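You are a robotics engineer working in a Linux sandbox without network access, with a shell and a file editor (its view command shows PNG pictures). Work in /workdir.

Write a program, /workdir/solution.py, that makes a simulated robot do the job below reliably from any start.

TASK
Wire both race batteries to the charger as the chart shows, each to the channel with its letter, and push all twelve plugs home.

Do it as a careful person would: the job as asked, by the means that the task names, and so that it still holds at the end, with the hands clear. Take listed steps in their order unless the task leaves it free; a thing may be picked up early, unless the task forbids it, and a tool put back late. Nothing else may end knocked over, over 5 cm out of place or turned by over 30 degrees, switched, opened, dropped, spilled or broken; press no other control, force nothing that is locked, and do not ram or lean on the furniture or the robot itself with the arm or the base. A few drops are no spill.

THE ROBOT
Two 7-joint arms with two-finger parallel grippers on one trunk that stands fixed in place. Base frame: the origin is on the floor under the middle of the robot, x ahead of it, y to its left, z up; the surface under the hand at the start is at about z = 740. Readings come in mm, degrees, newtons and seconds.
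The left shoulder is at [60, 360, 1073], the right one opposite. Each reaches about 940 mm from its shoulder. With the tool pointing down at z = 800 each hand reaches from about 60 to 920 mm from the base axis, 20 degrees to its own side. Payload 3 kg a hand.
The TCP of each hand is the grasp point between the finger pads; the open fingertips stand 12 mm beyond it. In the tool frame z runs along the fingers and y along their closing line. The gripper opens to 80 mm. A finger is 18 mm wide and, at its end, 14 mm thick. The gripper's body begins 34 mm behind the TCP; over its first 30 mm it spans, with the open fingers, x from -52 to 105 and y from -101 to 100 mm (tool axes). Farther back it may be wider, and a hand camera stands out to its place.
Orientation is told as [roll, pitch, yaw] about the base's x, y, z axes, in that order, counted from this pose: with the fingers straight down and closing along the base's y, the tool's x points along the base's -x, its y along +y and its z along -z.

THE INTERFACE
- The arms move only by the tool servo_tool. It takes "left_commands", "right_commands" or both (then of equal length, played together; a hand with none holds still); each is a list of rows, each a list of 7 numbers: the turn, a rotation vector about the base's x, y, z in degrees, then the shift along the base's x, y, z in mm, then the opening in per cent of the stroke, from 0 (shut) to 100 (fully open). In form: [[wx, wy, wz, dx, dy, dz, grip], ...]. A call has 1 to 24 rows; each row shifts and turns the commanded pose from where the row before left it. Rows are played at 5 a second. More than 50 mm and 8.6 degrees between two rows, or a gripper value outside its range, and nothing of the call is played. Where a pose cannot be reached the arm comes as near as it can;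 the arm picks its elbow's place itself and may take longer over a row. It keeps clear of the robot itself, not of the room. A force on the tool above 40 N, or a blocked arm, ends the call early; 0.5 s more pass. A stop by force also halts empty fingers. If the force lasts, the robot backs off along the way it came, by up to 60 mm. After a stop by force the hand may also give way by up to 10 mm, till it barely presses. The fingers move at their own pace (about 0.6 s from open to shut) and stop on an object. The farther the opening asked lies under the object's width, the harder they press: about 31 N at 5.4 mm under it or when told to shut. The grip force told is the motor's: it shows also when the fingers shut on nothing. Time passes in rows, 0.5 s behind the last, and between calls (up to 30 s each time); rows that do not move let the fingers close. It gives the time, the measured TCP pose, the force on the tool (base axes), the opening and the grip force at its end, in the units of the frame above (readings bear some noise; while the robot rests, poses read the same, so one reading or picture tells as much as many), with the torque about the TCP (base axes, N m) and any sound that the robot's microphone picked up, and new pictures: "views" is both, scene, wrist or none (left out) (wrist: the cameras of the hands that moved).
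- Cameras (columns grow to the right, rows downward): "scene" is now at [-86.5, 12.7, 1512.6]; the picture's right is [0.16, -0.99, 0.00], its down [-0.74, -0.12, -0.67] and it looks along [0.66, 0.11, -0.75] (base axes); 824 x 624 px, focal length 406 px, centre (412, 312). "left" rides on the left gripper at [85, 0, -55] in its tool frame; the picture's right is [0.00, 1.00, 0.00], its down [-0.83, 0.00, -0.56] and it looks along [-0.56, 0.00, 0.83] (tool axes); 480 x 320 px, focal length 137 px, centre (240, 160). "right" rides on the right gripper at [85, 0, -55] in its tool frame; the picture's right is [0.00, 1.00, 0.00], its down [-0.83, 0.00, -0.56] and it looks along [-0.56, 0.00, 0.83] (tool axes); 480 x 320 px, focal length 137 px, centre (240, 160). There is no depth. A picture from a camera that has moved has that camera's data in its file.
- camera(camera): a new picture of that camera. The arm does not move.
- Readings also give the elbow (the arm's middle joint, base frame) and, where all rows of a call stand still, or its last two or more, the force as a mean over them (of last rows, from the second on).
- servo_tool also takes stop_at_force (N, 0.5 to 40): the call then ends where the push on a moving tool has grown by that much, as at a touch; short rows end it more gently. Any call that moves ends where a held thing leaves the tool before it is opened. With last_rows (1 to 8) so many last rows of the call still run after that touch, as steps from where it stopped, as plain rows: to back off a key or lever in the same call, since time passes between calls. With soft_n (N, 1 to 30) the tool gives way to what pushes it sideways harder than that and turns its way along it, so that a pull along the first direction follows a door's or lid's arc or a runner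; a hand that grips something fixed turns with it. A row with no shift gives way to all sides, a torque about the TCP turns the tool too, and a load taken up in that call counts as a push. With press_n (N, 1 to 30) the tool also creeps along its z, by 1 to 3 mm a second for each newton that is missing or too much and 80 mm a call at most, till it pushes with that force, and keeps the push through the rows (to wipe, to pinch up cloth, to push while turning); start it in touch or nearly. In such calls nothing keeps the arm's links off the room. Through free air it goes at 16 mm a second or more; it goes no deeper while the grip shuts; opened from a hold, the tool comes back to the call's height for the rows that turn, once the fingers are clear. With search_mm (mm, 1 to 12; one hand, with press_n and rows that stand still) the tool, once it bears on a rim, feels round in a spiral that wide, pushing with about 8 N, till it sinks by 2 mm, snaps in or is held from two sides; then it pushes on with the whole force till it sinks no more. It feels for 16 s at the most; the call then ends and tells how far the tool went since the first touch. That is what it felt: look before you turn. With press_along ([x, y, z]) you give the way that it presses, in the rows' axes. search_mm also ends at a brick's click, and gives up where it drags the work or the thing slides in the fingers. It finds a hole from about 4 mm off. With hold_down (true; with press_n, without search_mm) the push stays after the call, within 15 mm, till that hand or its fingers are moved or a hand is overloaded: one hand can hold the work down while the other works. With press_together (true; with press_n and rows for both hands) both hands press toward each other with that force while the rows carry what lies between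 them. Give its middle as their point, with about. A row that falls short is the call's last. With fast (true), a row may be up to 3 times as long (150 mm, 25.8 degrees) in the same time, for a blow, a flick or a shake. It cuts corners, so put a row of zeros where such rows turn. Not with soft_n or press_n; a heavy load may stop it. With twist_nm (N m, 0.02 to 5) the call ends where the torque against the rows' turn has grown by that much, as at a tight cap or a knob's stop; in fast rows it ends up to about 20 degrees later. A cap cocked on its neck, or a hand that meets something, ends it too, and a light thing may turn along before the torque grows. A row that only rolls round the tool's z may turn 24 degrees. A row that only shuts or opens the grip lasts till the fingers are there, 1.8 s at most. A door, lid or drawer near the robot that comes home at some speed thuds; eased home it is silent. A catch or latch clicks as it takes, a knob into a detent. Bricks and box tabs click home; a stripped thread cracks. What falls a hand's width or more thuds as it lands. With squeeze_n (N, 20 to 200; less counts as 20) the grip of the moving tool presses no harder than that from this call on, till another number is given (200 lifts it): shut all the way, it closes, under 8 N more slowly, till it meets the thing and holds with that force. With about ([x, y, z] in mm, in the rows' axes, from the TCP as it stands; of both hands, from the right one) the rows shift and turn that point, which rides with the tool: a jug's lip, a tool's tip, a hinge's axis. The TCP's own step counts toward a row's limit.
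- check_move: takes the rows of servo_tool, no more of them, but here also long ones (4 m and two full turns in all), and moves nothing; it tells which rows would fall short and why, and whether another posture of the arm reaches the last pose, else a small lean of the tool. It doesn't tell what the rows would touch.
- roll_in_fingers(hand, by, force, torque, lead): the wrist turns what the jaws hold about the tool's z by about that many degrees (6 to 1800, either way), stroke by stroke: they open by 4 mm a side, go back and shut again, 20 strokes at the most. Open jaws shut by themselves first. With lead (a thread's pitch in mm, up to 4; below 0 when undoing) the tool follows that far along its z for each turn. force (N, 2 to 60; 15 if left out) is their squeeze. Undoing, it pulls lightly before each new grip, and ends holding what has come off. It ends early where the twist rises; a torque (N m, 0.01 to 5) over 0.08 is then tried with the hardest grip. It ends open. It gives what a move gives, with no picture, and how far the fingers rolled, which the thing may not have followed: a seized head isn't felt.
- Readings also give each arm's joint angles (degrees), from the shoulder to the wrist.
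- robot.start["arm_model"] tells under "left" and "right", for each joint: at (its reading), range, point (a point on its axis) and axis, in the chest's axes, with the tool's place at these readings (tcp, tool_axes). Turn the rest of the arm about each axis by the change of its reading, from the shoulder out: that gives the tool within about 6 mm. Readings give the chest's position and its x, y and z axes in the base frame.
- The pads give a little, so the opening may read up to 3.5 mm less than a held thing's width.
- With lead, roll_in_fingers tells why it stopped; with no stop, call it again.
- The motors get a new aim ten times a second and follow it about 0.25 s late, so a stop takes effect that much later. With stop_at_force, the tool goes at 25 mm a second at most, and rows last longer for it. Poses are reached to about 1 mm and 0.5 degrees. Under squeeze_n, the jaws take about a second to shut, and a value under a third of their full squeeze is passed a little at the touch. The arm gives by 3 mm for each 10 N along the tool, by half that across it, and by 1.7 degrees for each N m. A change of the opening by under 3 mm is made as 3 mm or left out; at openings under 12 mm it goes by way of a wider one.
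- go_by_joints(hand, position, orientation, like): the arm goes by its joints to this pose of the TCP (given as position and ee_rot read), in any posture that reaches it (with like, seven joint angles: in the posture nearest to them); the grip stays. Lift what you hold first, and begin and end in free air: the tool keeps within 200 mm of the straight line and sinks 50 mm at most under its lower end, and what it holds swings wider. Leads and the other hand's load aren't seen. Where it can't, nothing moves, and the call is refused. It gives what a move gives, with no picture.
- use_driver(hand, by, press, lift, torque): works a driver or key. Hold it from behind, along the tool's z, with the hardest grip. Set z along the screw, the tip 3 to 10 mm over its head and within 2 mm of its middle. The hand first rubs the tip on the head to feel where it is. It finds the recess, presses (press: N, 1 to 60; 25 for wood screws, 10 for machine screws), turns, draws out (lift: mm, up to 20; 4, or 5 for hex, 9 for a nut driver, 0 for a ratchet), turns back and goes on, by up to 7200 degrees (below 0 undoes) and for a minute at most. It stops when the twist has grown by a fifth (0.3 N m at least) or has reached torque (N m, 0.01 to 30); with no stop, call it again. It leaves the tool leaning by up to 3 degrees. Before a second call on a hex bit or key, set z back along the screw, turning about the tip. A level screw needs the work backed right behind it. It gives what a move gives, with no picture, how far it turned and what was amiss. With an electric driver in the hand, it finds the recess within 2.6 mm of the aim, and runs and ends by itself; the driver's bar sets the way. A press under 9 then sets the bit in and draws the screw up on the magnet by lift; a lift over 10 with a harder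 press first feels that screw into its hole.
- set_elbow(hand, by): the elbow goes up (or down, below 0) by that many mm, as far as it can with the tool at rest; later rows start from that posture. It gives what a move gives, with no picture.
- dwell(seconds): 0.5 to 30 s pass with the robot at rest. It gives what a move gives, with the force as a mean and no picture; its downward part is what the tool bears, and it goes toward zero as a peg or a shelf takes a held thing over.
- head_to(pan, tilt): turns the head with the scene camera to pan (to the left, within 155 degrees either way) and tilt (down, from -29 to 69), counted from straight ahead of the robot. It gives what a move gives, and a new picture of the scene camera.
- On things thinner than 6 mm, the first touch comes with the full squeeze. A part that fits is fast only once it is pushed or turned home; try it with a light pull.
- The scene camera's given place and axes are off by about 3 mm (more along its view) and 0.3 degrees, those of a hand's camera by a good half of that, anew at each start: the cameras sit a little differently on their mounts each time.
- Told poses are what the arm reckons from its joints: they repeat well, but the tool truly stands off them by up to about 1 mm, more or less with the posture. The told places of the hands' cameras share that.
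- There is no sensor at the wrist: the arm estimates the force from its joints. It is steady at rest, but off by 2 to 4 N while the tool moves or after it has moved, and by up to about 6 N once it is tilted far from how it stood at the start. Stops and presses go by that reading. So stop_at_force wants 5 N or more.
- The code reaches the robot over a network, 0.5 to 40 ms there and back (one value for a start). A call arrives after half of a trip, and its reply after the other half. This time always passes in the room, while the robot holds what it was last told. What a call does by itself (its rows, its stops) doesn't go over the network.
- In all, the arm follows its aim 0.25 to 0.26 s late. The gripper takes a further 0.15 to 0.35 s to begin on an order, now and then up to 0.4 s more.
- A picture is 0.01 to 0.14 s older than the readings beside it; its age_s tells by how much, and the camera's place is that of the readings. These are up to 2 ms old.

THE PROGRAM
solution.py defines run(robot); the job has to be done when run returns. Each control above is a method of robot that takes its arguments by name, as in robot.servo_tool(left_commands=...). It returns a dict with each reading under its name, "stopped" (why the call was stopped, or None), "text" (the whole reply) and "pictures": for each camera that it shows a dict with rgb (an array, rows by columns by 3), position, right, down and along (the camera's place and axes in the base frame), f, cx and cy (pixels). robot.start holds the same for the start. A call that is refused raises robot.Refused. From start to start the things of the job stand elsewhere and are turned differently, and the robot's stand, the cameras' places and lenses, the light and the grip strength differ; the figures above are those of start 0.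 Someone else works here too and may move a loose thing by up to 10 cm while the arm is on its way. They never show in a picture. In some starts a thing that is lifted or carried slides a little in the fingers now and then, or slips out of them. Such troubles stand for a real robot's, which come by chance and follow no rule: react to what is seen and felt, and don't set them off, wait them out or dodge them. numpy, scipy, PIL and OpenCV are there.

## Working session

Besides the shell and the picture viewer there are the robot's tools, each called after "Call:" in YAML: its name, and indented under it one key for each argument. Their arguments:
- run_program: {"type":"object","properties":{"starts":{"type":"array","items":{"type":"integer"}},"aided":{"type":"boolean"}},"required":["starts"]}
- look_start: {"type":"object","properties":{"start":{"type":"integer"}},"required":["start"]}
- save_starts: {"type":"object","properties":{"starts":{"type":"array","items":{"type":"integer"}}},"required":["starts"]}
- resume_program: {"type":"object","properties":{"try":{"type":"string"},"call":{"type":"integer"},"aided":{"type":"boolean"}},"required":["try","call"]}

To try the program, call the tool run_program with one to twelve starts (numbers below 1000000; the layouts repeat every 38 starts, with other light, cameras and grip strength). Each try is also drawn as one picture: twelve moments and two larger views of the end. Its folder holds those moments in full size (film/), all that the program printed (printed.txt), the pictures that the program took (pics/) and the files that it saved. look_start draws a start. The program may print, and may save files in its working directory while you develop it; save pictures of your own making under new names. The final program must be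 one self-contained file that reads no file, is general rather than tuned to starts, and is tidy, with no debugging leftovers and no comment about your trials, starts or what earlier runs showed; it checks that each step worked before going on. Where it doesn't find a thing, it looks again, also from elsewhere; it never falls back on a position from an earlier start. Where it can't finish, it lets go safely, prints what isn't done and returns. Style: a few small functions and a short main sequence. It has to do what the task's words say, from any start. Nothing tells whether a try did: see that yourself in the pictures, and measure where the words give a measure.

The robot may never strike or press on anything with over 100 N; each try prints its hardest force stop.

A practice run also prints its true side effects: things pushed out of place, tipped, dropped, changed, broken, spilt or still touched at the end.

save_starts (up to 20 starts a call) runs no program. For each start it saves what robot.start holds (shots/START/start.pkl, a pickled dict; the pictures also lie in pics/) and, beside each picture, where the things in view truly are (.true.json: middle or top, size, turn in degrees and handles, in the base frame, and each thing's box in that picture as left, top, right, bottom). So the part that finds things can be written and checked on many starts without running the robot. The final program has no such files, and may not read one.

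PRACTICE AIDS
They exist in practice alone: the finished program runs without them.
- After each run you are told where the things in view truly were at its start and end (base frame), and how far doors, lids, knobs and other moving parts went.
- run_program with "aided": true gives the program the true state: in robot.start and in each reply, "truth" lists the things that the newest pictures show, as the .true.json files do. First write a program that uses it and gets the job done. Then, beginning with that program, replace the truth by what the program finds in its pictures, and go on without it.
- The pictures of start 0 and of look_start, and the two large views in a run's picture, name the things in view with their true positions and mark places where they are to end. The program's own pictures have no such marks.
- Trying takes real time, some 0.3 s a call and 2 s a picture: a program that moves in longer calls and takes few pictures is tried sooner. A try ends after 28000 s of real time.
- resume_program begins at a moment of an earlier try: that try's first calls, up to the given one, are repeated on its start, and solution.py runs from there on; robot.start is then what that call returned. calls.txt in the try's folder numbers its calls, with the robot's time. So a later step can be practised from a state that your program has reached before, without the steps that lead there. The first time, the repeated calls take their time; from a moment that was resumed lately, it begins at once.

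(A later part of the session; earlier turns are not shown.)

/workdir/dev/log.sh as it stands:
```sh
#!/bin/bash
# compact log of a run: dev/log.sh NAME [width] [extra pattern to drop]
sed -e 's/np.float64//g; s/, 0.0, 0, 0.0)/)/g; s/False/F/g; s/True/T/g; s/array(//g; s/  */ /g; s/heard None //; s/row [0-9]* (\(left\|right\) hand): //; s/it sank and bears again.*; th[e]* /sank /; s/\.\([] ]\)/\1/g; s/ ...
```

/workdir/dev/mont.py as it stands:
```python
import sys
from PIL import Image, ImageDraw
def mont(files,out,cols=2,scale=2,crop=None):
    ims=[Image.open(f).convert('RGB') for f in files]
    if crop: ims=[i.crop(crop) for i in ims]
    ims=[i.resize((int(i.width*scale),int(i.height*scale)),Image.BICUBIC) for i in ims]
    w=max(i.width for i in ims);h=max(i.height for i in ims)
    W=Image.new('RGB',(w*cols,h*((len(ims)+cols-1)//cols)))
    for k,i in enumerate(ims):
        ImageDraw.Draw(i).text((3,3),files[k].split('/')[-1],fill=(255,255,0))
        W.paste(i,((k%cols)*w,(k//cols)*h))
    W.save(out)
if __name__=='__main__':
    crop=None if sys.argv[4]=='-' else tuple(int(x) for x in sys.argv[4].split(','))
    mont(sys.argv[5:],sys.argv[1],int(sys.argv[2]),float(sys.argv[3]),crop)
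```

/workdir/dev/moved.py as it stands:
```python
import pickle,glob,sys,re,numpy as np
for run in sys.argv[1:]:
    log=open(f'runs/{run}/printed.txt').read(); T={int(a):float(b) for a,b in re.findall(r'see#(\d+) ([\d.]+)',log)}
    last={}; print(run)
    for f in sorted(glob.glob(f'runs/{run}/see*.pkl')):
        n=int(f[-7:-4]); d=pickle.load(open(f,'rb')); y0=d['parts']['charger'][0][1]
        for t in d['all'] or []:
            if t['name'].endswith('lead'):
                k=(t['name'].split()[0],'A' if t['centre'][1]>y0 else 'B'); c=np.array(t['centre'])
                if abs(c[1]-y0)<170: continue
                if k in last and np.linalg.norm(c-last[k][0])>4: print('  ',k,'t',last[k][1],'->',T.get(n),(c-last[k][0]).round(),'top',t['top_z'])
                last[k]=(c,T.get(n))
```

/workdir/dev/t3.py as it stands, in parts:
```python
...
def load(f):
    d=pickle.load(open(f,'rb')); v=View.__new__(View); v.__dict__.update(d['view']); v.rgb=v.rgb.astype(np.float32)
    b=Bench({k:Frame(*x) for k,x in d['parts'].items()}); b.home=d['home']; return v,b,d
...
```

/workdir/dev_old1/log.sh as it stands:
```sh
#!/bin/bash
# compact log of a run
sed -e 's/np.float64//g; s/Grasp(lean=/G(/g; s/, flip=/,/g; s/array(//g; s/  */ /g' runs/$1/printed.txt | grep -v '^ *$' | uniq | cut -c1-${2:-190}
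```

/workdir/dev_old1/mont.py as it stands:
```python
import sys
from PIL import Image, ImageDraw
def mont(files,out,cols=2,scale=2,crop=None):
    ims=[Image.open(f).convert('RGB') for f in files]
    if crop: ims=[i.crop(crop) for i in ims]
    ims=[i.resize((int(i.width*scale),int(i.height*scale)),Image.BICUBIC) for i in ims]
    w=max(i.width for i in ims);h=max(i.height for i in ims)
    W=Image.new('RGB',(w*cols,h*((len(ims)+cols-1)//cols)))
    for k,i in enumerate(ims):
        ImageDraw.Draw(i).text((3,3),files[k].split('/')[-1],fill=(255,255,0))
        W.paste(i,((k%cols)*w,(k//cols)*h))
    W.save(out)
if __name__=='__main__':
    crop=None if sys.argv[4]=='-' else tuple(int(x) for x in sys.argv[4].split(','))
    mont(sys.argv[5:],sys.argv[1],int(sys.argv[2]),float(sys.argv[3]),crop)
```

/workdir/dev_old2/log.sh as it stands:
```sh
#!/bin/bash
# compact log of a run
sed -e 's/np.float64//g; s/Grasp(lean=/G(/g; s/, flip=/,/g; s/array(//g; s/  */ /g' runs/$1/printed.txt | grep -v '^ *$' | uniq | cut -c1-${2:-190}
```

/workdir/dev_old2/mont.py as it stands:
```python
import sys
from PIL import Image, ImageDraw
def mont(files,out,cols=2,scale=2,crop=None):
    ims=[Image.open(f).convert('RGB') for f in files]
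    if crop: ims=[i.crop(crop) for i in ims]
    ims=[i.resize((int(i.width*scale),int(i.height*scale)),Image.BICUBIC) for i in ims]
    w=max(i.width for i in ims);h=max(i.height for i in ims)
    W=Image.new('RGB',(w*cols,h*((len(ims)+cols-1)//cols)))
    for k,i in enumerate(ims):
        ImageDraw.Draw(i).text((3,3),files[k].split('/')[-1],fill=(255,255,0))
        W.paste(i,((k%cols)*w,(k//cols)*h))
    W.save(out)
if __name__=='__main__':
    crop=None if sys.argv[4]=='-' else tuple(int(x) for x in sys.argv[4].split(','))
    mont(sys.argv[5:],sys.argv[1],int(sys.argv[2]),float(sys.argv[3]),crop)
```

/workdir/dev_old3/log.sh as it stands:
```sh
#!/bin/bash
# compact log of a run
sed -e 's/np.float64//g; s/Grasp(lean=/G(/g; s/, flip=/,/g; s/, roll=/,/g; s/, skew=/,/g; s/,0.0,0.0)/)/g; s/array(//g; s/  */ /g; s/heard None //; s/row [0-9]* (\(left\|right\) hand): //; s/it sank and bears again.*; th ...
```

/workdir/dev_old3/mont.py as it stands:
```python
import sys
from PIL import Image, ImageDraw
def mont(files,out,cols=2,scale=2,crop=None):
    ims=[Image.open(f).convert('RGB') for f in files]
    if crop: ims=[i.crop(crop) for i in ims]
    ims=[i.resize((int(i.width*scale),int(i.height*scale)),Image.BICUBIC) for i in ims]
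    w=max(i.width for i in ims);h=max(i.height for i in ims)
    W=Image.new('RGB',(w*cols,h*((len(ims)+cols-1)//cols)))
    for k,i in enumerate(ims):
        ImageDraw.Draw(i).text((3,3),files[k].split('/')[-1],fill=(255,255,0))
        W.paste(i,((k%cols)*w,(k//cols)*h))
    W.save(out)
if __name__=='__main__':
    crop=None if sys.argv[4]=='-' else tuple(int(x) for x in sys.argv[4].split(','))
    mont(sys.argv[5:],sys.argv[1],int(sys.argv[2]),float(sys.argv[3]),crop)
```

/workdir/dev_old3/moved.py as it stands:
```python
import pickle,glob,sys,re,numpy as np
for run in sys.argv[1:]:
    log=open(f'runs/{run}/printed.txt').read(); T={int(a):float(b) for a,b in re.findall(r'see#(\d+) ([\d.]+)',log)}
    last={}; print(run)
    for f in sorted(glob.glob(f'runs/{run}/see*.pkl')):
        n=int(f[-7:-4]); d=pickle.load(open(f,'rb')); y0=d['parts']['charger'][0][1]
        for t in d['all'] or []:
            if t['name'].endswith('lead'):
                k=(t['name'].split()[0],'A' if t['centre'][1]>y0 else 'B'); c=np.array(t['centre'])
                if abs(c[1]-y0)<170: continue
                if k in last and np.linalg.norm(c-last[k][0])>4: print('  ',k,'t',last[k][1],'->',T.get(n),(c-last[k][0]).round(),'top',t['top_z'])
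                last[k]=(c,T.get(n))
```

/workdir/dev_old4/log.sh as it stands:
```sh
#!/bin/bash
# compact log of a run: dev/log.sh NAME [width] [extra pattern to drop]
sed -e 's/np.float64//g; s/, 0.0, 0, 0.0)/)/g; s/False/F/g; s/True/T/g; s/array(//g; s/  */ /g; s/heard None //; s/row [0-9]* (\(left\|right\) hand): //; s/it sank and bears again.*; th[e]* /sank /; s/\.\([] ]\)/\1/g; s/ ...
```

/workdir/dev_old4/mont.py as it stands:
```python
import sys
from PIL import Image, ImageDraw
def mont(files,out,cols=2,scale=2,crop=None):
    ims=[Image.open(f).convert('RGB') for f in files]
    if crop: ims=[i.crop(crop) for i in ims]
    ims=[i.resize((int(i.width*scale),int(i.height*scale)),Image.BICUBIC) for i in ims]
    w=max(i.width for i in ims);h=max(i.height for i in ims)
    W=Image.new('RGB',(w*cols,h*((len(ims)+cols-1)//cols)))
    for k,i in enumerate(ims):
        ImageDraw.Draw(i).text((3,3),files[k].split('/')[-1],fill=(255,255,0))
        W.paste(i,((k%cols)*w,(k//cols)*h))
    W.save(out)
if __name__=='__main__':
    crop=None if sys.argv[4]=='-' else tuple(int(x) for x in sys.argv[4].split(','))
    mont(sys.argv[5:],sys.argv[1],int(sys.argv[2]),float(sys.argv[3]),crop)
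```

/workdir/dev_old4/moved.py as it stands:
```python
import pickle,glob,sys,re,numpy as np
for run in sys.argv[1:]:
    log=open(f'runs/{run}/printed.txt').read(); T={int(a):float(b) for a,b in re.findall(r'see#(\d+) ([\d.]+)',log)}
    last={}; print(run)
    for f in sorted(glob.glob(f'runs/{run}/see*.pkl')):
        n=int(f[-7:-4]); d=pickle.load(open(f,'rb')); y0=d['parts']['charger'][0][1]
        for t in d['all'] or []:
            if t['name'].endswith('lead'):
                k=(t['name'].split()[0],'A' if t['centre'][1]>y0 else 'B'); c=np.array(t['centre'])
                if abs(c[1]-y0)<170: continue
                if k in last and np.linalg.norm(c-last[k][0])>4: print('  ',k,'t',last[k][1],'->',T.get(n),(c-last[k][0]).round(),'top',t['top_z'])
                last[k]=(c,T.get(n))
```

```bash
cd /workdir; for n in 1 2 4; do echo "== $n"; dev/log.sh 031_start$n 150 '^follow|step' | grep -v unreach | head -60; done
```

```text
== 1
 see#1 35.3 r 0.93 (-72 216 5) h-90 e(-0 1 0) | r 0.86 (-114 216 5) h-90 e(-0 2 0) | b 0.75 (124 216 5) h-89 e(-0 1 0) | b 0.75 (82 216 5) h-89 e(-0 1
plan ('charger', 'A', 'white') (0, F) [18 28 40] [1 0 0] F
 see#2 40.3 w 0.89 (-16 218 6) h-89 p1 e(-0 2 1)
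 gripped 44.9 11.2 [-0.1 0 -0.5]
 held: [1 0 0] tilt 90 yaw -90.0
 entered 55.8 depth 0.3 [-7.7 -0.3 -0 ]
 searched 63.4 depth 3.7 [-4.3 -0.8 0.2] [-1.4 0.1 -0.5]
 pushed 71.1 T [0.2 -0.8 0.2] 11.2
follow 84.1 8 [1.1 -0.5 0 ] -0.0
 see#5 88.6 r 0.94 (-156 232 5) h-101 e(6 1 6) | r 0.93 (-73 216 5) h-86 e(0 1 -1) | b 0.83 (66 213 5) h-116 e(-1 1 0) | b 0.76 (47 215 6) h-103 e(0 1
plan ('A', 'A', 'white') (30, F, 0.0, -10, 3) [-86 73 46] [91 57 0] F
 see#6 96.1 w 0.27 (10 201 6) h13 p2 e(-0 1 -0)
white plug of A: the plug is not where it was seen
follow 103.7 8 [0.1 0 0 ] 0.0
 see#8 108.1 r 0.91 (-156 231 5) h-100 e(6 1 6) | r 0.92 (-73 216 5) h-86 e(-0 1 -1) | b 0.86 (67 214 5) h-115 e(-0 1 0) | b 0.88 (47 214 6) h-103 e(0
plan ('A', 'A', 'white') (30, F, 0.0, -10, 3) [-86 73 46] [91 57 0] F
 see#9 115.8 w 0.28 (10 201 6) h13 p2 e(0 1 -0)
white plug of A: the plug is not where it was seen
follow 123.2 8 [-0 0.1 0 ] 0.1
 see#11 127.7 r 0.94 (-156 231 5) h-100 e(6 1 6) | r 0.92 (-73 216 5) h-86 e(0 1 -1) | b 0.89 (67 214 5) h-116 e(-0 1 0) | b 0.90 (47 214 6) h-103 e(0
plan ('A', 'A', 'white') (30, F, 0.0, -10, 3) [-86 73 46] [91 57 0] F
 see#12 135.1 w 0.26 (10 201 5) h13 p1 e(-0 1 -1)
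white plug of A: the plug is not where it was seen
follow 142.6 8 [-0.1 0.2 0 ] 0.2
 see#14 147.0 r 0.92 (-157 231 6) h-101 e(5 1 6) | r 0.91 (-73 216 5) h-87 e(-0 1 -1) | b 0.83 (67 214 5) h-116 e(-0 1 0) | b 0.83 (47 215 5) h-103 e(
plan ('A', 'A', 'white') (30, F, 0.0, -10, 3) [-86 73 46] [91 57 0] F
 see#15 154.3 w 0.41 (10 201 6) h13 p1 e(-0 1 -0)
 gripped 161.2 11.2 [-0.5 -0 -1.3]
 held: [-0 0 -0] tilt 2 yaw 0.0
 entered 173.6 depth 0.5 [0.6 -0.5 7.5]
 searched 181.0 depth 3.0 [-2.9 0.3 5 ] [0.2 -1.9 2.9]
 pushed 184.5 T [-2.2 0.1 0 ] 11.2
follow 196.9 7 [-0.7 0.3 0 ] 0.2
 see#18 204.8 r 0.93 (-156 231 6) h-100 e(6 0 6) | r 0.89 (-73 216 5) h-86 e(-0 1 0) | b 0.82 (67 214 5) h-116 e(0 1 0) | b 0.83 (47 215 5) h-103 e(0 
black plug of A: the plug lies where it cannot be gripped
follow 212.3 7 [-0.7 0.7 0 ] 0.2
 see#20 218.4 r 0.95 (-155 231 6) h-100 e(6 0 6) | r 0.91 (-72 216 5) h-86 e(-0 1 0) | b 0.86 (68 213 5) h-116 e(0 1 0) | b 0.87 (49 214 5) h-103 e(0 
black plug of A: the plug lies where it cannot be gripped
follow 226.2 7 [-0.1 -0.3 0 ] 0.0
 see#22 232.3 r 0.95 (-155 231 6) h-100 e(5 1 6) | r 0.91 (-72 216 5) h-86 e(-0 1 0) | b 0.89 (67 213 6) h-116 e(0 1 0) | b 0.87 (48 213 6) h-103 e(-0
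black plug of A: the plug lies where it cannot be gripped
follow 240.9 7 [0.1 -0.1 0 ] 0.0
 see#24 247.0 r 0.95 (-155 231 6) h-100 e(6 1 6) | r 0.91 (-72 215 5) h-86 e(-0 1 0) | b 0.88 (67 213 5) h-116 e(0 1 0) | b 0.86 (49 214 6) h-103 e(0 
black plug of A: the plug lies where it cannot be gripped
follow 257.8 5 [-0.1 -0.1 0 ] 0.0
 see#26 265.7 r 0.96 (-155 231 5) h-100 e(6 1 6) | r 0.90 (-72 216 5) h-86 e(-0 1 0) | b 0.86 (68 213 5) h-116 e(0 1 0) | b 0.86 (49 214 6) h-103 p1 e
plan ('charger', 'A', 'red') (0, F) [18 92 40] [1 0 0] F
 see#27 270.7 r 0.97 (-159 232 0) h-104 p3 e(1 2 1)
 gripped 275.2 10.8 [0 -0 -0.1]
 held: [3 -1 -5] tilt 84 yaw -90.0
 entered 286.9 depth -1.5 [-15.5 -0.3 -0.3]
 searched 294.7 depth 3.9 [-10.1 -0.8 7.2] [-1 -0.7 -2.1]
 pushed 310.1 F [4.3 -1.9 5 ] 10.8
 held: [0 0 -4] tilt 88 yaw -89.0
 held: [0 0 -4] tilt 88 yaw -90.0
 entered 320.1 depth 8.5 [-5.5 -0.4 -0.9]
 searched 327.0 depth 15.0 [1.1 -1.9 1.4] [2.8 -1 -1.8]
 pushed 335.8 F [4.3 -2.3 1.7] 10.8
 held: [0 0 -3] tilt 94 yaw -90.0
 held: [1 -0 -3] tilt 94 yaw -90.0
== 2
 see#1 33.7 r 1.06 (-15 -216 6) h90 e(-1 -2 -1) | r 1.00 (27 -217 6) h90 e(-1 -2 -1) | b 0.69 (-71 -216 5) h91 e(-1 -1 -1) | b 0.54 (-113 -216 5) h91 
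plan ('charger', 'B', 'red') (0, F) [18 -28 40] [-0 0 0] F
 see#2 39.0 r 0.90 (-15 -217 5) h90 p-1 e(-1 -2 -1)
 gripped 43.4 11.2 [0.5 -0 -1 ]
 held: [2 -0 2] tilt 90 yaw -90.0
 entered 56.0 depth 9.0 [-5 1 -0.2]
 pushed 64.3 T [0.8 1.2 -0.1] 11.2
follow 78.1 9 [2.4 2.2 0 ] -0.0
 see#5 82.6 b 0.86 (-72 -218 5) h91 e(-1 -1 -1) | b 0.81 (-114 -221 5) h87 e(-2 -1 -1) | w 0.95 (86 -219 6) h87 e(58 -435 -1) | w 0.88 (125 -220 5) h8
 see#6 88.9 b 0.56 (-73 -216 5) h90 e(-1 1 -1) | b 0.85 (-114 -219 5) h86 e(-2 1 -1) | w 0.68 (86 -219 5) h87 e(58 -435 -1) | w 0.67 (126 -219 5) h87 
 see#7 95.5 b 0.58 (-72 -218 6) h91 e(-0 -1 -1) | w 0.78 (86 -218 5) h85 e(59 -434 -1)
 see#8 102.0 b 1.04 (-72 -217 5) h91 e(-1 -0 -1) | b 1.00 (-114 -220 6) h87 e(-1 -0 -0) | w 0.86 (86 -218 6) h86 e(58 -434 -0) | w 0.83 (125 -219 5) h
 see#9 106.5 b 0.67 (-72 -217 5) h90 e(-1 0 -1) | b 0.86 (-114 -220 5) h86 e(-1 -0 -1)
 see#10 112.0 b 0.77 (-73 -217 5) h90 e(-1 -1 -1) | b 0.80 (-114 -220 5) h86 e(-2 -0 -1) | w 0.71 (86 -219 5) h86 e(58 -436 -1) | w 0.73 (125 -220 5) 
red plug of B: no loose red plug is to be seen
follow 120.2 9 [0.1 0.1 0 ] -0.0
 see#12 124.7 b 0.77 (-72 -218 5) h90 e(-0 -1 -1) | b 0.79 (-114 -221 5) h86 e(-1 -1 -1) | w 0.92 (86 -220 5) h87 e(58 -436 -1) | w 0.87 (125 -220 5) 
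 see#13 131.0 b 0.65 (-72 -216 5) h91 e(-1 1 -1) | b 0.85 (-114 -219 5) h86 e(-1 0 -1) | w 0.68 (86 -219 5) h86 e(59 -435 -1) | w 0.69 (126 -220 5) h8
 see#14 137.5 b 0.47 (-72 -217 6) h91 e(-0 -0 -1) | w 0.82 (86 -218 6) h87 e(58 -435 -0)
 see#15 143.7 b 1.09 (-72 -217 6) h90 e(-0 -1 -0) | b 0.99 (-114 -221 6) h86 e(-1 -1 -1) | w 0.87 (86 -218 5) h86 e(58 -435 -1) | w 0.84 (125 -218 5) 
 see#16 147.9 b 0.68 (-72 -216 5) h90 e(-1 0 -1) | b 0.84 (-114 -219 6) h86 e(-1 0 -1)
 see#17 153.3 b 0.78 (-73 -218 5) h90 e(-1 -1 -1) | b 0.84 (-114 -220 5) h86 e(-2 -1 -1) | w 0.77 (86 -219 5) h86 e(58 -435 -1) | w 0.75 (125 -219 5) 
red plug of B: no loose red plug is to be seen
follow 162.1 9 [-0.1 -0.2 0 ] 0.0
 see#19 166.6 b 0.79 (-72 -218 5) h90 e(-1 -1 -1) | b 0.80 (-114 -221 5) h86 e(-1 -1 -1) | w 0.96 (86 -219 6) h87 e(58 -436 -0) | w 0.87 (125 -220 5) 
 see#20 172.7 b 0.65 (-72 -217 5) h90 e(-1 0 -1) | b 0.80 (-114 -219 6) h86 e(-1 1 -0) | w 0.66 (86 -219 5) h87 e(59 -435 -1) | w 0.70 (126 -220 5) h8
 see#21 178.8 b 0.54 (-72 -218 6) h90 e(-0 -1 -1) | w 0.79 (86 -218 6) h85 e(59 -435 -0)
 see#22 185.1 b 1.08 (-72 -217 6) h91 e(-1 -0 -0) | b 1.01 (-114 -220 6) h87 e(-1 -0 -0) | w 0.84 (86 -218 5) h86 e(58 -435 -1) | w 0.76 (125 -219 5) 
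 see#23 189.3 b 0.65 (-72 -217 6) h91 p-1 e(-0 -0 -0) | b 0.83 (-114 -220 5) h86 e(-1 -0 -1) | w 0.43 (88 -220 5) h82 e(61 -436 -1)
 see#24 194.8 b 0.84 (-73 -218 5) h90 e(-1 -1 -1) | b 0.81 (-114 -221 5) h86 e(-2 -1 -1) | w 0.77 (85 -220 6) h86 e(58 -436 -0) | w 0.75 (124 -220 5) 
red plug of B: no loose red plug is to be seen
follow 203.4 9 [-0.1 -0.2 0 ] 0.1
 see#26 207.9 b 0.76 (-72 -218 5) h90 e(-1 -1 -1) | b 0.76 (-114 -221 5) h86 e(-2 -1 -1) | w 0.96 (86 -220 5) h87 e(58 -436 -1) | w 0.88 (125 -220 6) 
 see#27 214.1 b 0.71 (-72 -217 5) h90 e(-1 0 -1) | b 0.82 (-114 -220 5) h86 e(-2 -0 -1) | w 0.73 (86 -219 5) h88 e(58 -435 -1) | w 0.76 (125 -220 6) h
 see#28 220.1 b 0.50 (-72 -217 5) h91 e(-1 -0 -1) | w 0.71 (86 -218 6) h85 e(58 -435 -1)
 see#29 226.0 b 1.01 (-114 -220 6) h87 e(-1 -0 -0) | b 0.90 (-72 -217 6) h89 e(-0 -0 -0) | w 0.84 (85 -219 6) h86 e(58 -436 -0) | w 0.81 (125 -218 5) 
 see#30 230.0 b 0.68 (-72 -216 5) h90 e(-1 1 -1) | b 0.87 (-114 -219 5) h86 e(-1 0 -1)
 see#31 235.0 b 0.74 (-73 -218 5) h90 e(-1 -1 -1) | b 0.75 (-114 -221 5) h86 e(-2 -1 -1) | w 0.70 (86 -220 5) h86 e(58 -436 -1) | w 0.66 (124 -220 5) 
red plug of B: no loose red plug is to be seen
follow 242.9 8 [-0.2 -0.2 0 ] 0.0
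 see#33 251.3 b 0.76 (-72 -218 5) h91 e(-1 -1 -1) | b 0.78 (-114 -221 5) h86 e(-1 -1 -1) | w 0.94 (86 -219 5) h87 e(59 -435 -1) | w 0.93 (125 -220 5) 
plan ('charger', 'B', 'white') (0, F) [18 -92 40] [0 0 0] F
 see#34 256.1 w 0.86 (85 -220 7) h87 p1 e(58 -436 1)
 gripped 261.0 11.2 [0.6 -0 -0.2]
 held: [-19 309 -26] tilt 90 yaw -180.0
 entered 273.1 depth 0.7 [-7.3 -0.9 -0.1]
 searched 277.6 depth 1.0 [-7 -2.1 0.2] [-0.8 0.1 0 ]
 pushed 277.6 F [-7 -2.1 0.2] 11.2
 held: [16 310 -26] tilt 90 yaw -179.0
 held: [-20 311 -26] tilt 90 yaw -180.0
 entered 283.1 depth -0.1 [-8.1 0.3 -0.6]
 searched 288.6 depth 0.9 [-7.1 -1.4 0.1] [-3.5 0 0.8]
 pushed 288.6 F [-7.1 -1.4 0.1] 11.2
 held: [16 310 -26] tilt 90 yaw -179.0
 held: [-20 310 -26] tilt 90 yaw -180.0
white plug of B: the plug did not click home
follow 310.8 8 [0 0 0] 0.0
 see#41 317.0 b 0.82 (-72 -218 5) h91 e(-1 -1 -1) | b 0.81 (-114 -220 5) h86 e(-1 -0 -1) | w 0.96 (73 -204 5) h98 e(45 -420 -1) | w 0.93 (86 -218 6) h
white plug of B: the plug lies where it cannot be gripped
follow 325.9 8 [0.1 -0.4 0 ] -0.0
== 4
 see#1 35.3 r 1.10 (27 -215 6) h91 e(-0 -0 1) | r 1.09 (-15 -216 6) h91 e(-0 -1 1) | b 0.80 (-113 -215 5) h92 e(-0 0 1) | b 0.89 (-71 -215 5) h92 e(-0
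plan ('charger', 'B', 'red') (0, F) [18 -28 40] [1 0 0] F
 see#2 40.0 r 0.77 (-15 -216 6) h91 p2 e(-0 -1 1)
 gripped 44.3 11.0 [-0.4 0 0.4]
 held: [1 -0 1] tilt 90 yaw -89.0
 entered 56.5 depth 7.5 [-6.5 -0.4 -0.5]
 pushed 64.3 T [-1.1 0.1 -0.5] 11.0
follow 78.2 9 [0.7 0.5 0 ] 0.3
 see#5 82.7 r 1.05 (-95 -189 6) h-58 e(-3 2 -4) | b 1.00 (-93 -218 6) h108 e(-1 0 1) | b 0.96 (-114 -215 5) h90 e(0 1 1) | w 0.88 (82 -219 5) h90 e(64
red plug of B: the plug lies where it cannot be gripped
follow 91.2 9 [0 0.1 0 ] 0.0
 see#7 95.7 r 1.06 (-96 -189 6) h-59 e(-3 2 -4) | b 0.95 (-114 -215 5) h91 e(0 0 1) | b 1.01 (-93 -217 6) h108 e(-1 1 1) | w 0.87 (124 -219 5) h90 e(1
red plug of B: the plug lies where it cannot be gripped
follow 104.1 9 [-0.1 0 0 ] 0.0
 see#9 108.6 r 1.05 (-95 -189 6) h-58 e(-3 2 -4) | b 0.93 (-113 -215 6) h91 p1 e(1 1 1) | b 0.93 (-92 -218 5) h107 e(-1 0 1) | w 0.88 (82 -219 6) h89 
red plug of B: the plug lies where it cannot be gripped
follow 117.3 9 [0.1 0.1 0 ] -0.0
 see#11 121.8 r 1.04 (-95 -189 5) h-58 e(-3 2 -4) | b 0.91 (-113 -215 6) h91 e(1 1 1) | b 0.95 (-93 -218 5) h108 e(-1 1 1) | w 0.81 (82 -219 5) h90 e(
red plug of B: the plug lies where it cannot be gripped
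follow 130.5 8 [0 0 0] -0.0
 see#13 138.7 r 1.04 (-96 -189 6) h-58 e(-3 2 -4) | b 0.95 (-113 -215 6) h91 e(1 1 1) | b 0.96 (-93 -218 6) h107 e(-1 1 1) | w 0.87 (124 -219 5) h90 e
plan ('charger', 'B', 'white') (0, F) [18 -92 40] [1 0 0] F
 see#14 143.4 w 0.74 (82 -219 5) h90 e(64 -434 1)
 gripped 147.9 11.0 [0.8 0 1 ]
 held: [-25 308 -27] tilt 90 yaw -178.0
 entered 159.7 depth 0.4 [-7.6 0.2 -0.1]
 searched 165.1 depth 1.4 [-6.6 -2 0.2] [-0.6 -2 3 ]
 pushed 165.1 F [-6.6 -2 0.2] 11.0
 held: [9 311 -27] tilt 90 yaw -178.0
 held: [-26 310 -28] tilt 90 yaw -179.0
 entered 170.8 depth 0.4 [-7.6 0.1 -0.1]
 searched 177.3 depth 4.5 [-3.5 -1.5 0.1] [-3.3 -0.4 -0.6]
 pushed 185.2 T [0.1 -1 0.2] 11.0
follow 199.6 5 [1 -0.4 0 ] 0.0
 see#19 204.1 r 0.75 (-96 -189 5) h-59 e(-3 2 -4) | b 1.02 (-114 -215 6) h90 e(0 0 1) | b 0.99 (-94 -217 6) h108 e(-1 0 1) | w 0.84 (42 -199 5) h-12 e
plan ('B', 'B', 'white') (30, F, 0.0, 20, 3) [-86 -109 46] [-89 57 0] F
 see#20 210.5 w 0.48 (43 -199 5) h-12 p2 e(26 -415 -0)
 gripped 217.0 10.8 [0.9 -0 0.2]
 held: [63 318 -46] tilt 90 yaw -178.0
 entered 230.1 depth -2.5 [0.7 -0.1 10.5]
 searched 236.7 depth -1.6 [-3.4 -3.5 9.6] [3.3 1.2 1.9]
 pushed 236.7 F [-3.4 -3.5 9.6] 10.9
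 held: [67 322 -42] tilt 90 yaw -178.0
 held: [68 321 -48] tilt 90 yaw -178.0
 entered 242.0 depth -2.5 [0.3 -0.2 10.5]
 searched 257.2 depth 2.2 [0 -1.6 5.8] [1.6 -0.1 2 ]
 pushed 260.8 T [0 -1.8 0.7] 11.0
follow 273.2 6 [-0.4 -0.2 0 ] -0.0
 see#25 281.4 r 1.04 (-97 -189 6) h-59 e(-3 2 -4) | b 1.00 (-114 -215 5) h91 e(0 0 1) | b 0.99 (-94 -217 6) h108 e(-1 0 1)
black plug of B: the plug lies where it cannot be gripped
follow 289.6 6 [-0.4 -0.3 0 ] -0.1
 see#27 295.8 r 1.03 (-97 -189 5) h-59 e(-3 2 -4) | b 0.96 (-114 -215 5) h91 e(-0 -0 1) | b 0.97 (-94 -217 6) h108 e(-2 1 1)
black plug of B: the plug lies where it cannot be gripped
follow 304.1 6 [-0.3 0.1 0 ] -0.1
 see#29 310.4 r 1.04 (-97 -189 6) h-59 e(-2 2 -4) | b 0.95 (-94 -218 5) h108 e(-1 0 1) | b 0.94 (-114 -215 6) h91 e(0 0 1)
black plug of B: the plug lies where it cannot be gripped
follow 318.2 6 [-0.3 -0 0 ] -0.1
 see#31 324.2 r 1.04 (-97 -189 6) h-59 e(-2 2 -4) | b 0.97 (-94 -218 5) h108 e(-1 -0 1) | b 0.98 (-114 -215 5) h90 e(-0 0 1)
black plug of B: the plug lies where it cannot be gripped
follow 336.0 5 [-0.1 -0.2 0 ] -0.0
```

```bash
cd /workdir; cat /tmp/m2.py 2>/dev/null | head -30; python3 dev/moved.py 031_start1 031_start2 031_start3 031_start4 031_start5 031_start8 031_start9 031_start10 | cut -c1-110; ls runs | tr '\n' ' '
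```

```text
import pickle,glob,sys,re,numpy as np
for run in sorted(glob.glob('runs/01[89]_*')):
    log=open(f'{run}/printed.txt').read(); T={int(a):float(b) for a,b in re.findall(r'see#(\d+) ([\d.]+)',log)}
    first=re.search(r"plan \('charger', '(.)', '(\w+)'",log).groups()
    last={}; ev=[]
    for f in sorted(glob.glob(f'{run}/see*.pkl')):
        n=int(f[-7:-4]); d=pickle.load(open(f,'rb')); y0=d['parts']['charger'][0][1]
        for t in d['all'] or []:
            if t['name'].endswith('lead'):
                k=(t['name'].split()[0][0],'A' if t['centre'][1]>y0 else 'B'); c=np.array(t['centre'])
                if abs(c[1]-y0)<200 or k[1]==first[0]: continue
                if k in last and np.linalg.norm(c-last[k][0])>0.5: ev.append('%s%s@%s-%s:%d'%(*k,last[k][1],T.get(n),np.linalg.norm(c-last[k][0])))
                last[k]=(c,T.get(n))
    print(run[5:],first,ev[:8])
031_start1
   ('red', 'A') t 40.3 -> 53.6 [-11.   6.  -1.] top 754.0
   ('black', 'A') t 40.3 -> 53.6 [-16.  -8.   0.] top 755.0
   ('black', 'B') t 40.3 -> 53.6 [-5.  2.  0.] top 754.0
   ('white', 'B') t 40.3 -> 53.6 [-4.  2.  0.] top 754.0
   ('black', 'A') t 284.8 -> 310.1 [6. 0. 0.] top 755.0
   ('red', 'A') t 270.7 -> 363.2 [-51. -75.  -5.] top 755.0
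031_start2
   ('white', 'B') t 256.1 -> 310.8 [-26.  11.   0.] top 756.0
031_start3
031_start4
031_start5
031_start8
   ('red', 'A') t 104.0 -> 121.9 [12. 13.  0.] top 755.0
   ('white', 'A') t 104.0 -> 121.9 [13. 14.  0.] top 754.0
   ('black', 'A') t 104.0 -> 121.9 [14. 16.  0.] top 754.0
   ('black', 'B') t 104.0 -> 121.9 [19. 15.  0.] top 754.0
   ('white', 'B') t 104.0 -> 121.9 [18. 14.  0.] top 754.0
031_start9
031_start10
002_start1 004_start0 005_start0 006_start0 007_start0 008_start0 009_start0 009_start38 010_start0 011_start1 011_start2 011_start4 011_start5 012_start1 013_start1 014_start1 015_start1 016_start1 016_start2 016_start4 016_start5 017_start1 017_start2 017_start3 017_start4 017_start5 017_start6 017_start7 017_start8 018_start1 018_start2 018_start3 018_start4 018_start5 018_start6 019_start1 019_start2 019_start3 019_start4 019_start5 019_start6 019_start7 019_start8 020_start1 021_start1 022_start1 023_start1 024_start1 025_start1 026_start5 027_start5 028_start5 029_start7 030_start7 031_start1 031_start10 031_start2 031_start3 031_start4 031_start5 031_start8 031_start9 
```

```bash
cd /workdir; for n in 5 8 9; do echo "== $n"; dev/log.sh 031_start$n 130 'step|see#' | grep -v unreach | head -70; done
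```

```text
== 5
 see#1 35.4 r 0.95 (-70 216 5) h-90 e(1 1 1) | r 0.79 (-112 216 5) h-90 e(1 1 1) | b 0.95 (125 215 5) h-90 e(1 1 1) | b 0.97 (84 2
plan ('charger', 'A', 'white') (0, F) [18 28 40] [0 0 0] F
 see#2 40.1 w 0.87 (-15 218 5) h-90 p1 e(0 0 0)
 gripped 44.6 11.1 [-0.7 -0 0.4]
 held: [1 0 -1] tilt 90 yaw -90.0
 entered 55.9 depth 0.2 [-7.8 -0.5 0.3]
 searched 66.6 depth 6.4 [-1.6 1.1 0.6] [-0.3 0.1 -0.3]
 pushed 73.0 T [-0.8 0.8 0.6] 11.1
follow 87.8 8 [0.7 0 0 ] -0.1
 see#5 92.4 r 0.98 (-70 216 6) h-91 e(0 1 1) | r 0.81 (-112 216 6) h-90 e(1 1 1) | b 0.94 (126 215 5) h-90 e(1 0 1) | b 1.00 (84 2
plan ('A', 'A', 'white') (30, F, 0.0, -10, 3) [-86 73 46] [90 57 0] F
 see#6 99.8 w 0.73 (11 199 5) h14 p-1 e(-0 -0 -0)
 gripped 106.6 11.1 [0.2 -0 0.4]
 held: [0 0 -2] tilt 3 yaw -4.0
 entered 120.0 depth -0.5 [0.1 -0.3 8.5]
 searched 133.1 depth 1.9 [0.9 0.4 6.1] [-0.2 -0.3 1.3]
 pushed 136.0 T [0.9 0.7 1.3] 10.9
follow 148.0 6 [0.4 0.4 0 ] -0.1
 see#9 156.2 r 0.95 (-70 216 6) h-90 e(1 1 0) | r 0.82 (-112 216 6) h-90 e(0 1 -0) | b 0.93 (125 215 5) h-89 e(1 0 1) | b 0.99 (83
plan ('charger', 'A', 'black') (0, F) [18 60 40] [0 0 0] F
 see#10 160.5 b 1.03 (84 216 4) h-90 p-1 e(1 1 -0)
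 gripped 165.0 11.1 [0.2 0 0.1]
 held: [2 0 1] tilt 92 yaw -91.0
 entered 178.3 depth 8.0 [-6 0.6 -0.9]
 pushed 186.8 T [-0.6 0.5 -0.7] 11.1
follow 200.6 6 [0.2 0.9 0 ] -0.0
 see#13 205.1 r 0.99 (-70 215 6) h-90 e(1 1 1) | r 0.83 (-112 215 6) h-90 e(1 1 0) | b 1.00 (53 184 5) h16 e(-0 0 1)
plan ('A', 'A', 'black') (43, T, 0.0, -30, 0.0) [-95 32 44] [0 -44 -0] F
 see#14 212.4 b 1.22 (53 184 5) h16 p-1 e(-0 0 1)
 gripped 219.2 10.7 [-1.1 -0 0.2]
 held: [-2 -0 -10] tilt 9 yaw 89.0
 entered 235.8 depth -8.9 [0.6 -0.7 22.9]
 searched 252.7 depth -3.7 [-2.2 -6 17.7] [6 -1.2 -8 ]
 pushed 261.4 F [0.5 -5.5 -4.2] 10.9
 held: [-10 0 -1] tilt 89 yaw 90.0
 entered 269.9 depth 14.6 [-0.4 1 -0.6]
 searched 287.2 depth 18.3 [0.4 6.6 -4.3] [-8.8 -4.3 8.8]
 pushed 287.9 F [0.6 6.7 -4.3] 10.9
 held: [-10 0 -1] tilt 90 yaw 90.0
 held: [-10 0 0] tilt 90 yaw 90.0
black plug of A: the plug did not click home
follow 321.9 8 [0 0.1 0 ] 0.0
 see#21 326.4 r 0.98 (-71 215 6) h-91 e(0 1 1) | r 0.82 (-112 215 5) h-90 e(1 1 -0) | b 0.75 (33 148 5) h-48 e(2 -0 -0)
plan ('A', 'A', 'black') (20, F) [-95 32 42] [180 67 0] F
 see#22 332.5 b 0.80 (33 148 6) h-49 p3 e(2 0 1)
 gripped 337.0 10.1 [-0.1 -0 -0.1]
 held: [0 0 -0] tilt 4 yaw 3.0
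 entered 357.9 depth 8.4 [0.6 -0 5.6]
 pushed 363.6 T [-0 -0.1 -1 ] 10.1
follow 379.5 5 [-0.1 0.2 0 ] 0.1
 see#25 387.5 r 0.98 (-70 215 5) h-90 e(0 1 1) | r 0.88 (-113 215 5) h-91 e(0 1 -0)
plan ('charger', 'A', 'red') (0, F) [18 92 40] [0 0 0] F
 see#26 392.3 r 0.99 (-113 215 5) h-89 p-2 e(-0 1 -1)
 gripped 397.4 11.1 [-0.1 0 -0 ]
 held: [1 -0 0] tilt 90 yaw -90.0
 entered 409.8 depth 7.6 [-6.4 -0.3 -1 ]
 pushed 415.6 T [-2.3 -0.2 -0.8] 11.1
follow 429.4 4 [-0.1 -0.1 0 ] 0.1
 see#29 433.9 r 1.11 (-33 209 6) h32 e(-1 -1 -0)
plan ('A', 'A', 'red') (20, F) [-86 105 42] [90 67 0] F
 see#30 442.1 r 0.89 (-33 209 6) h32 p-1 e(-1 -1 0)
 gripped 446.6 11.5 [-0.2 0 -0.1]
 held: [1 -0 -1] tilt 4 yaw 7.0
 entered 458.7 depth 0.6 [0.4 -0.3 13.4]
 searched 461.7 depth 8.0 [-0.7 -0.5 6 ] [-0.4 -0.6 2.9]
 pushed 466.1 T [-0.5 -0.4 0.2] 11.1
follow 478.9 5 [-0.4 -0.4 0 ] 0.2
home: 6 missing: [('B', 'B', 'red'), ('B', 'B', 'black'), ('B', 'B', 'white'), ('charger', 'B', 'red'), ('charger', 'B', 'black'),
== 8
 see#1 34.1 r 1.14 (27 -216 5) h90 e(0 -2 1) | r 1.15 (-15 -216 6) h90 e(0 -1 1) | b 0.97 (-70 -215 5) h90 e(-0 -1 1) | b 0.69 (-1
plan ('charger', 'B', 'red') (0, F) [18 -28 40] [-1 0 0] F
 see#2 40.0 r 0.87 (-15 -216 5) h90 p-2 e(-0 -1 0)
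 gripped 45.1 11.2 [-0.3 -0 -0 ]
 held: [1 1 1] tilt 90 yaw -90.0
 entered 57.2 depth 2.6 [-11.4 0.2 -0.1]
 searched 70.3 depth 9.4 [-4.6 -0.6 0.6] [-0.1 2.2 -2.8]
 pushed 78.3 T [0.1 -0.7 0.4] 11.2
follow 91.5 9 [1 0.1 0 ] 0.2
 see#5 96.1 r 1.05 (10 -196 6) h-11 e(-1 0 -0) | b 0.90 (-72 -215 6) h90 e(-0 -1 1) | b 0.78 (-113 -215 5) h90 e(-0 -1 1) | w 0.92
plan ('B', 'B', 'red') (43, T, 0.0, 10, 0.0) [-86 -77 44] [90 -44 -0] F
 see#6 104.0 r 1.28 (10 -196 7) h-12 e(-2 0 1)
 gripped 110.8 11.3 [0.3 -0 0.4]
 held: [0 -1 -1] tilt 12 yaw -179.0
 entered 124.3 depth 0.3 [0.3 -0.8 13.7]
 searched 141.4 depth 0.6 [3.1 4.2 13.4] [-2.9 2.2 7.8]
 pushed 141.4 F [3.1 4.2 13.4] 11.2
 held: [1 -1 -0] tilt 13 yaw -179.0
 held: [-0 -1 0] tilt 13 yaw -179.0
 entered 147.4 depth 0.5 [0.2 -0.4 13.5]
 searched 164.3 depth 0.8 [0.7 5.5 13.2] [-3.6 1.4 5.3]
 pushed 164.3 F [0.7 5.5 13.2] 11.2
 held: [0 -1 0] tilt 13 yaw -179.0
 held: [0 -1 -1] tilt 13 yaw -179.0
red plug of B: the plug did not click home
follow 192.3 8 [15.5 15.3 0 ] -0.2
 see#13 196.9 r 1.19 (4 -213 6) h4 e(-1 0 -2) | b 0.99 (-72 -215 5) h94 e(-0 -0 1) | b 0.82 (-114 -215 5) h92 e(0 -1 1) | w 0.90 (
plan ('B', 'B', 'red') (30, F, 0.0, 20, 3) [-95 -70 46] [-166 57 0] F
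 see#14 204.1 r 0.56 (4 -213 6) h5 p2 e(-1 0 -2)
 gripped 211.6 11.2 [0.3 -0 0.2]
 held: [-0 -0 -4] tilt 4 yaw 107.0
 entered 229.4 depth 3.5 [0.2 0.2 10.5]
 searched 240.5 depth 5.7 [4 -0.8 8.3] [-1.2 0.4 1.6]
 pushed 243.4 T [3.9 -0.5 3.3] 11.2
follow 258.2 7 [0.9 -0.1 0 ] 0.3
 see#17 266.4 b 1.01 (-73 -215 5) h94 e(-0 -1 1) | b 0.91 (-115 -215 6) h93 e(1 -2 1) | w 0.85 (80 -219 6) h91 e(53 -437 1) | w 0.
plan ('charger', 'B', 'white') (0, F) [18 -92 40] [-0 0 0] F
 see#18 270.9 w 0.81 (80 -219 6) h91 p1 e(53 -437 1)
 gripped 275.9 11.2 [-0.6 0 0.5]
 held: [-21 309 -26] tilt 90 yaw 179.0
 entered 288.3 depth 0.4 [-7.6 -0.6 -0.1]
 searched 297.9 depth 3.9 [-4.1 -0.4 -0.1] [-2.4 -1.1 0.2]
 pushed 305.1 T [0.3 0 0 ] 11.2
follow 319.1 6 [0.3 -0.4 0 ] 0.2
 see#21 323.6 b 0.96 (-74 -215 6) h94 e(-1 -0 1) | b 0.73 (-116 -215 5) h93 e(0 -1 1) | w 0.84 (37 -191 5) h-11 e(10 -409 1)
plan ('B', 'B', 'white') (25, F, 0.0, 20, 0.0) [-86 -109 42] [-90 62 0] F
 see#22 330.1 w 0.63 (37 -192 5) h-11 p1 e(10 -409 0)
 gripped 337.6 11.2 [-0.7 -0 -0.1]
 held: [70 316 -46] tilt 90 yaw 179.0
 entered 351.9 depth 1.9 [0.5 0 6.1]
 searched 357.2 depth 2.6 [-1.1 0.1 5.4] [1.1 0.7 -0.6]
 pushed 357.2 F [-1.1 0.1 5.4] 11.2
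 held: [71 316 -38] tilt 90 yaw 179.0
 held: [71 316 -46] tilt 90 yaw 179.0
 entered 363.2 depth 0.3 [0.2 0 7.7]
 searched 378.1 depth 3.7 [-1.3 -2 4.3] [2.1 -0.2 1.9]
 pushed 381.0 T [-0.8 -1.6 0.2] 11.2
follow 393.7 6 [-0.4 -0.4 0 ] -0.3
 see#27 401.9 b 1.00 (-73 -215 5) h94 e(-0 -0 1) | b 0.88 (-115 -215 5) h93 e(1 -1 1)
plan ('charger', 'B', 'black') (0, F) [18 -60 40] [-0 0 0] F
 see#28 406.4 b 0.92 (-116 -215 5) h93 p-1 e(-0 -1 -0)
 gripped 411.2 11.2 [0.2 0 -1 ]
 held: [0 -0 0] tilt 90 yaw -90.0
 entered 424.0 depth 8.6 [-5.4 -0.1 -0.2]
 pushed 431.3 T [0.2 0.1 0 ] 11.2
follow 445.3 3 [-0.5 -0.2 0 ] -0.2
 see#31 449.8 b 1.00 (24 -188 5) h-24 e(-1 -1 -0)
plan ('B', 'B', 'black') (20, F, 0.0, 30, 0.0) [-86 -141 42] [-90 67 0] F
 see#32 456.5 b 0.79 (23 -188 6) h-23 p3 e(-1 -0 -0)
 gripped 464.3 11.2 [0.1 0 0.5]
== 9
 see#1 33.9 r 0.85 (-113 216 6) h-91 e(-1 1 2) | r 0.90 (-71 216 5) h-91 e(-1 1 2) | b 0.75 (83 216 5) h-90 e(-1 0 2) | b 0.74 (12
plan ('charger', 'A', 'white') (0, F) [18 28 40] [0 0 0] F
 see#2 38.6 w 0.88 (-15 218 6) h-90 p1 e(-1 -0 2)
 gripped 43.0 11.0 [-0.3 0 -0.2]
 held: [1 1 -1] tilt 90 yaw -91.0
 entered 54.8 depth 1.0 [-7 -0.4 0.2]
 searched 65.9 depth 6.1 [-1.9 0 0.9] [3.5 -3.5 -4.3]
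 pushed 75.5 T [2.4 -0.5 0.6] 11.0
follow 89.2 8 [2 -1 0] -0.1
 see#5 93.7 r 0.91 (-73 217 5) h-90 e(-1 1 2) | r 0.81 (-115 217 5) h-90 e(-1 1 2) | b 0.77 (123 217 5) h-89 e(-1 1 2) | b 0.76 (8
plan ('A', 'A', 'white') (30, F, 0.0, -10, 3) [-86 73 46] [90 57 0] F
 see#6 100.8 w 0.13 (7 195 6) h11 p5 e(-1 -0 1)
white plug of A: the plug is not where it was seen
follow 108.4 8 [-0.2 0.1 0 ] 0.1
 see#8 113.0 r 0.92 (-73 216 6) h-90 e(-1 -0 2) | r 0.86 (-114 216 5) h-90 e(-1 0 2) | b 0.82 (124 217 5) h-90 e(-1 1 2) | b 0.82 
plan ('A', 'A', 'white') (30, F, 0.0, -10, 3) [-86 73 46] [90 57 0] F
 see#9 120.0 w 0.34 (7 195 5) h11 p2 e(-1 -0 1)
white plug of A: the plug is not where it was seen
follow 126.7 8 [-0.2 -0 0 ] -0.1
 see#11 131.2 r 0.94 (-73 216 5) h-90 e(-1 -0 2) | r 0.85 (-115 216 6) h-90 e(-1 1 2) | b 0.79 (123 217 5) h-89 e(-1 1 1) | b 0.82
plan ('A', 'A', 'white') (30, F, 0.0, -10, 3) [-86 73 46] [90 57 0] F
 see#12 138.0 w 0.35 (7 195 5) h11 p4 e(-1 -0 1)
white plug of A: the plug is not where it was seen
follow 145.5 8 [-0.4 0.2 0 ] 0.1
 see#14 149.9 r 0.85 (-115 216 6) h-90 e(-1 0 2) | r 0.90 (-73 216 5) h-90 e(-1 0 2) | b 0.77 (123 217 5) h-89 e(-1 1 2) | b 0.80 
plan ('A', 'A', 'white') (30, F, 0.0, -10, 3) [-86 73 46] [90 57 0] F
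 see#15 157.1 w 0.22 (7 195 5) h11 p2 e(-1 -0 0)
white plug of A: the plug is not where it was seen
follow 164.4 8 [-0.6 -0.2 0 ] 0.0
 see#17 172.6 r 0.91 (-73 216 5) h-90 e(-1 0 2) | r 0.85 (-115 216 6) h-90 e(-1 1 2) | b 0.83 (123 217 5) h-89 e(-1 1 2) | b 0.81 
plan ('charger', 'A', 'black') (0, F) [18 61 40] [-0 0 0] F
 see#18 177.2 b 0.90 (82 216 4) h-90 e(-1 -1 1)
 gripped 182.2 11.0 [0.2 0 0.2]
 held: [1 1 -2] tilt 90 yaw -90.0
 entered 195.7 depth 8.6 [-5.4 0.1 0.1]
 pushed 203.9 T [-1 0.1 0.1] 11.0
follow 218.0 8 [-0.6 -0.1 0 ] -0.0
 see#21 222.5 r 0.91 (-73 216 5) h-91 e(-1 0 2) | r 0.87 (-115 216 6) h-90 e(-1 0 2) | b 0.88 (72 211 5) h8 e(-1 -0 2) | w 0.88 (7
plan ('A', 'A', 'black') (30, F, 0.0, -30, 3) [-95 34 46] [165 57 0] F
 see#22 229.0 b 0.69 (72 211 5) h8 p1 e(-1 -1 1)
 gripped 236.3 10.5 [-0.4 -0 0.2]
 held: [1 1 -11] tilt 2 yaw 74.0
 entered 253.2 depth -0.1 [-0.5 0.2 14.1]
 searched 270.4 depth 2.3 [0.9 -0.1 11.7] [1.1 0.8 5.7]
 pushed 272.5 T [0.4 0.4 6.3] 10.5
follow 286.7 5 [-0.6 0 0 ] -0.0
 see#25 295.1 r 0.86 (-115 216 6) h-90 e(-1 0 2) | r 0.89 (-73 216 5) h-91 e(-1 0 2) | w 0.92 (6 193 5) h10 e(-1 -1 1)
plan ('charger', 'A', 'red') (0, F) [18 93 40] [-0 0 0] F
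 see#26 299.9 r 0.96 (-115 216 5) h-90 p-1 e(-1 0 1)
 gripped 304.8 11.0 [-0.5 0 0.1]
 held: [1 0 -1] tilt 90 yaw -91.0
 entered 317.2 depth 8.5 [-5.5 0.2 0.2]
 pushed 324.5 T [0.1 0.2 0.2] 11.0
follow 338.5 4 [-0.6 0.5 0 ] -0.0
 see#29 342.9 r 1.01 (-32 208 6) h31 e(-3 -2 1) | w 0.95 (5 193 5) h11 e(-1 -1 1)
plan ('A', 'A', 'red') (30, F, 0.0, 0, 3) [-86 105 46] [90 57 0] F
 see#30 350.3 r 0.76 (-32 208 5) h31 p-2 e(-3 -2 -0)
 gripped 355.1 10.8 [-0.8 -0 -1 ]
 held: [1 -1 -3] tilt 4 yaw 1.0
 entered 368.3 depth 5.8 [-0.3 0.2 8.2]
 pushed 374.0 T [0.2 1.3 2.5] 10.8
follow 386.4 6 [-0.7 0.5 0 ] 0.1
home: 5 missing: [('A', 'A', 'white'), ('B', 'B', 'red'), ('B', 'B', 'black'), ('B', 'B', 'white'), ('charger', 'B', 'red'), ('cha
```

```bash
cd /workdir; nproc; awk '$0 ~ /./' runs/031_start8/calls.txt | sed -n '1,3p'; grep -n '!' runs/031_start8/printed.txt | cut -c1-200 | head; python3 - <<'E'
import pickle,numpy as np
np.set_printoptions(suppress=True,precision=1)
for run,ns in (('031_start8',(6,7)),('031_start2',(2,3,4,5)),('031_start4',(2,3,4,5))):
  for n in ns:
    d=pickle.load(open(f'runs/{run}/see{n:03d}.pkl','rb'))
    print(run,n,' | '.join('%s %s y%s'%(t['name'][:9],np.round(t['centre']).astype(int).tolist(),t.get('yaw')) for t in d['all'] if not t['name'].endswith('lead') and ('plug' not in t['name'] or t['centre'][1]<d['parts']['charger'][0][1])))
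E
```

```text
2
1 2.2 s servo_tool
2 4.5 s servo_tool
3 5.6 s head_to
10:  ! right 70.3 heard None row 3 (right hand): it sank and bears again, or is held from two sides; th [697.7 -44.7 789.3] [-1.3 -0.3 -2.5]
95:  ! right 240.5 heard None row 3 (right hand): it sank and bears again, or is held from two sides; th [609.1 -70.5 803.4] [-3.2  0.7  0.8]
110:  ! right 297.9 heard None row 3 (right hand): it sank and bears again, or is held from two sides; th [715.  -93.1 788.1] [-2.6 -0.6  1. ]
126:  ! right 357.2 heard None row 3 (right hand): it sank and bears again, or is held from two sides; th [ 613.3 -109.7  796.2] [-0.2  0.   1.3]
134:  ! right 378.1 heard None row 3 (right hand): it sank and bears again, or is held from two sides; th [ 613.1 -111.8  795.1] [0.2 0.4 2.3]
031_start8 6 black plu [570, -229, 754] y-1.0 | black plu [612, -229, 754] y-1.0 | red plug [706, -45, 781] y-87.0 | red plug [695, -212, 755] y-101.0
031_start8 7 black plu [584, -214, 754] y2.0 | black plu [627, -215, 754] y3.0 | red plug [721, -28, 781] y-90.0 | red plug [598, -84, 803] y-179.0
031_start2 2 black plu [567, -266, 754] y0.0 | black plu [609, -266, 754] y0.0 | red plug [665, -266, 754] y0.0 | red plug [707, -266, 754] y0.0
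031_start2 3 black plu [569, -269, 754] y-4.0 | black plu [610, -266, 754] y0.0 | red plug [683, -80, 782] y-90.0 | red plug [504, -115, 591] y-160.0
031_start2 4 black plu [569, -269, 754] y-4.0 | black plu [610, -266, 754] y0.0 | red plug [704, -78, 781] y-90.0 | red plug [502, -107, 611] y177.0
031_start2 5 black plu [569, -269, 754] y-4.0 | black plu [610, -266, 754] y0.0 | red plug [704, -78, 781] y-90.0 | red plug [502, -107, 611] y177.0
031_start4 2 black plu [638, -185, 754] y1.0 | black plu [680, -184, 754] y1.0 | red plug [736, -183, 754] y1.0 | red plug [778, -182, 754] y1.0
031_start4 3 black plu [638, -185, 754] y1.0 | black plu [660, -187, 754] y16.0 | red plug [750, 4, 782] y-89.0 | red plug [661, -161, 758] y-141.0
031_start4 4 black plu [638, -185, 754] y1.0 | black plu [660, -187, 754] y16.0 | red plug [769, 4, 781] y-89.0 | red plug [659, -160, 759] y-129.0
031_start4 5 black plu [638, -185, 754] y1.0 | black plu [660, -187, 754] y16.0 | red plug [769, 4, 781] y-89.0 | red plug [659, -160, 759] y-129.0
```

```bash
cd /workdir; python3 dev/mont.py v/a.png 2 1 - runs/031_start9/see005.jpg runs/031_start9/see006.jpg runs/031_start8/see006.jpg runs/031_start8/see007.jpg; echo ok
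```

```text
ok
```

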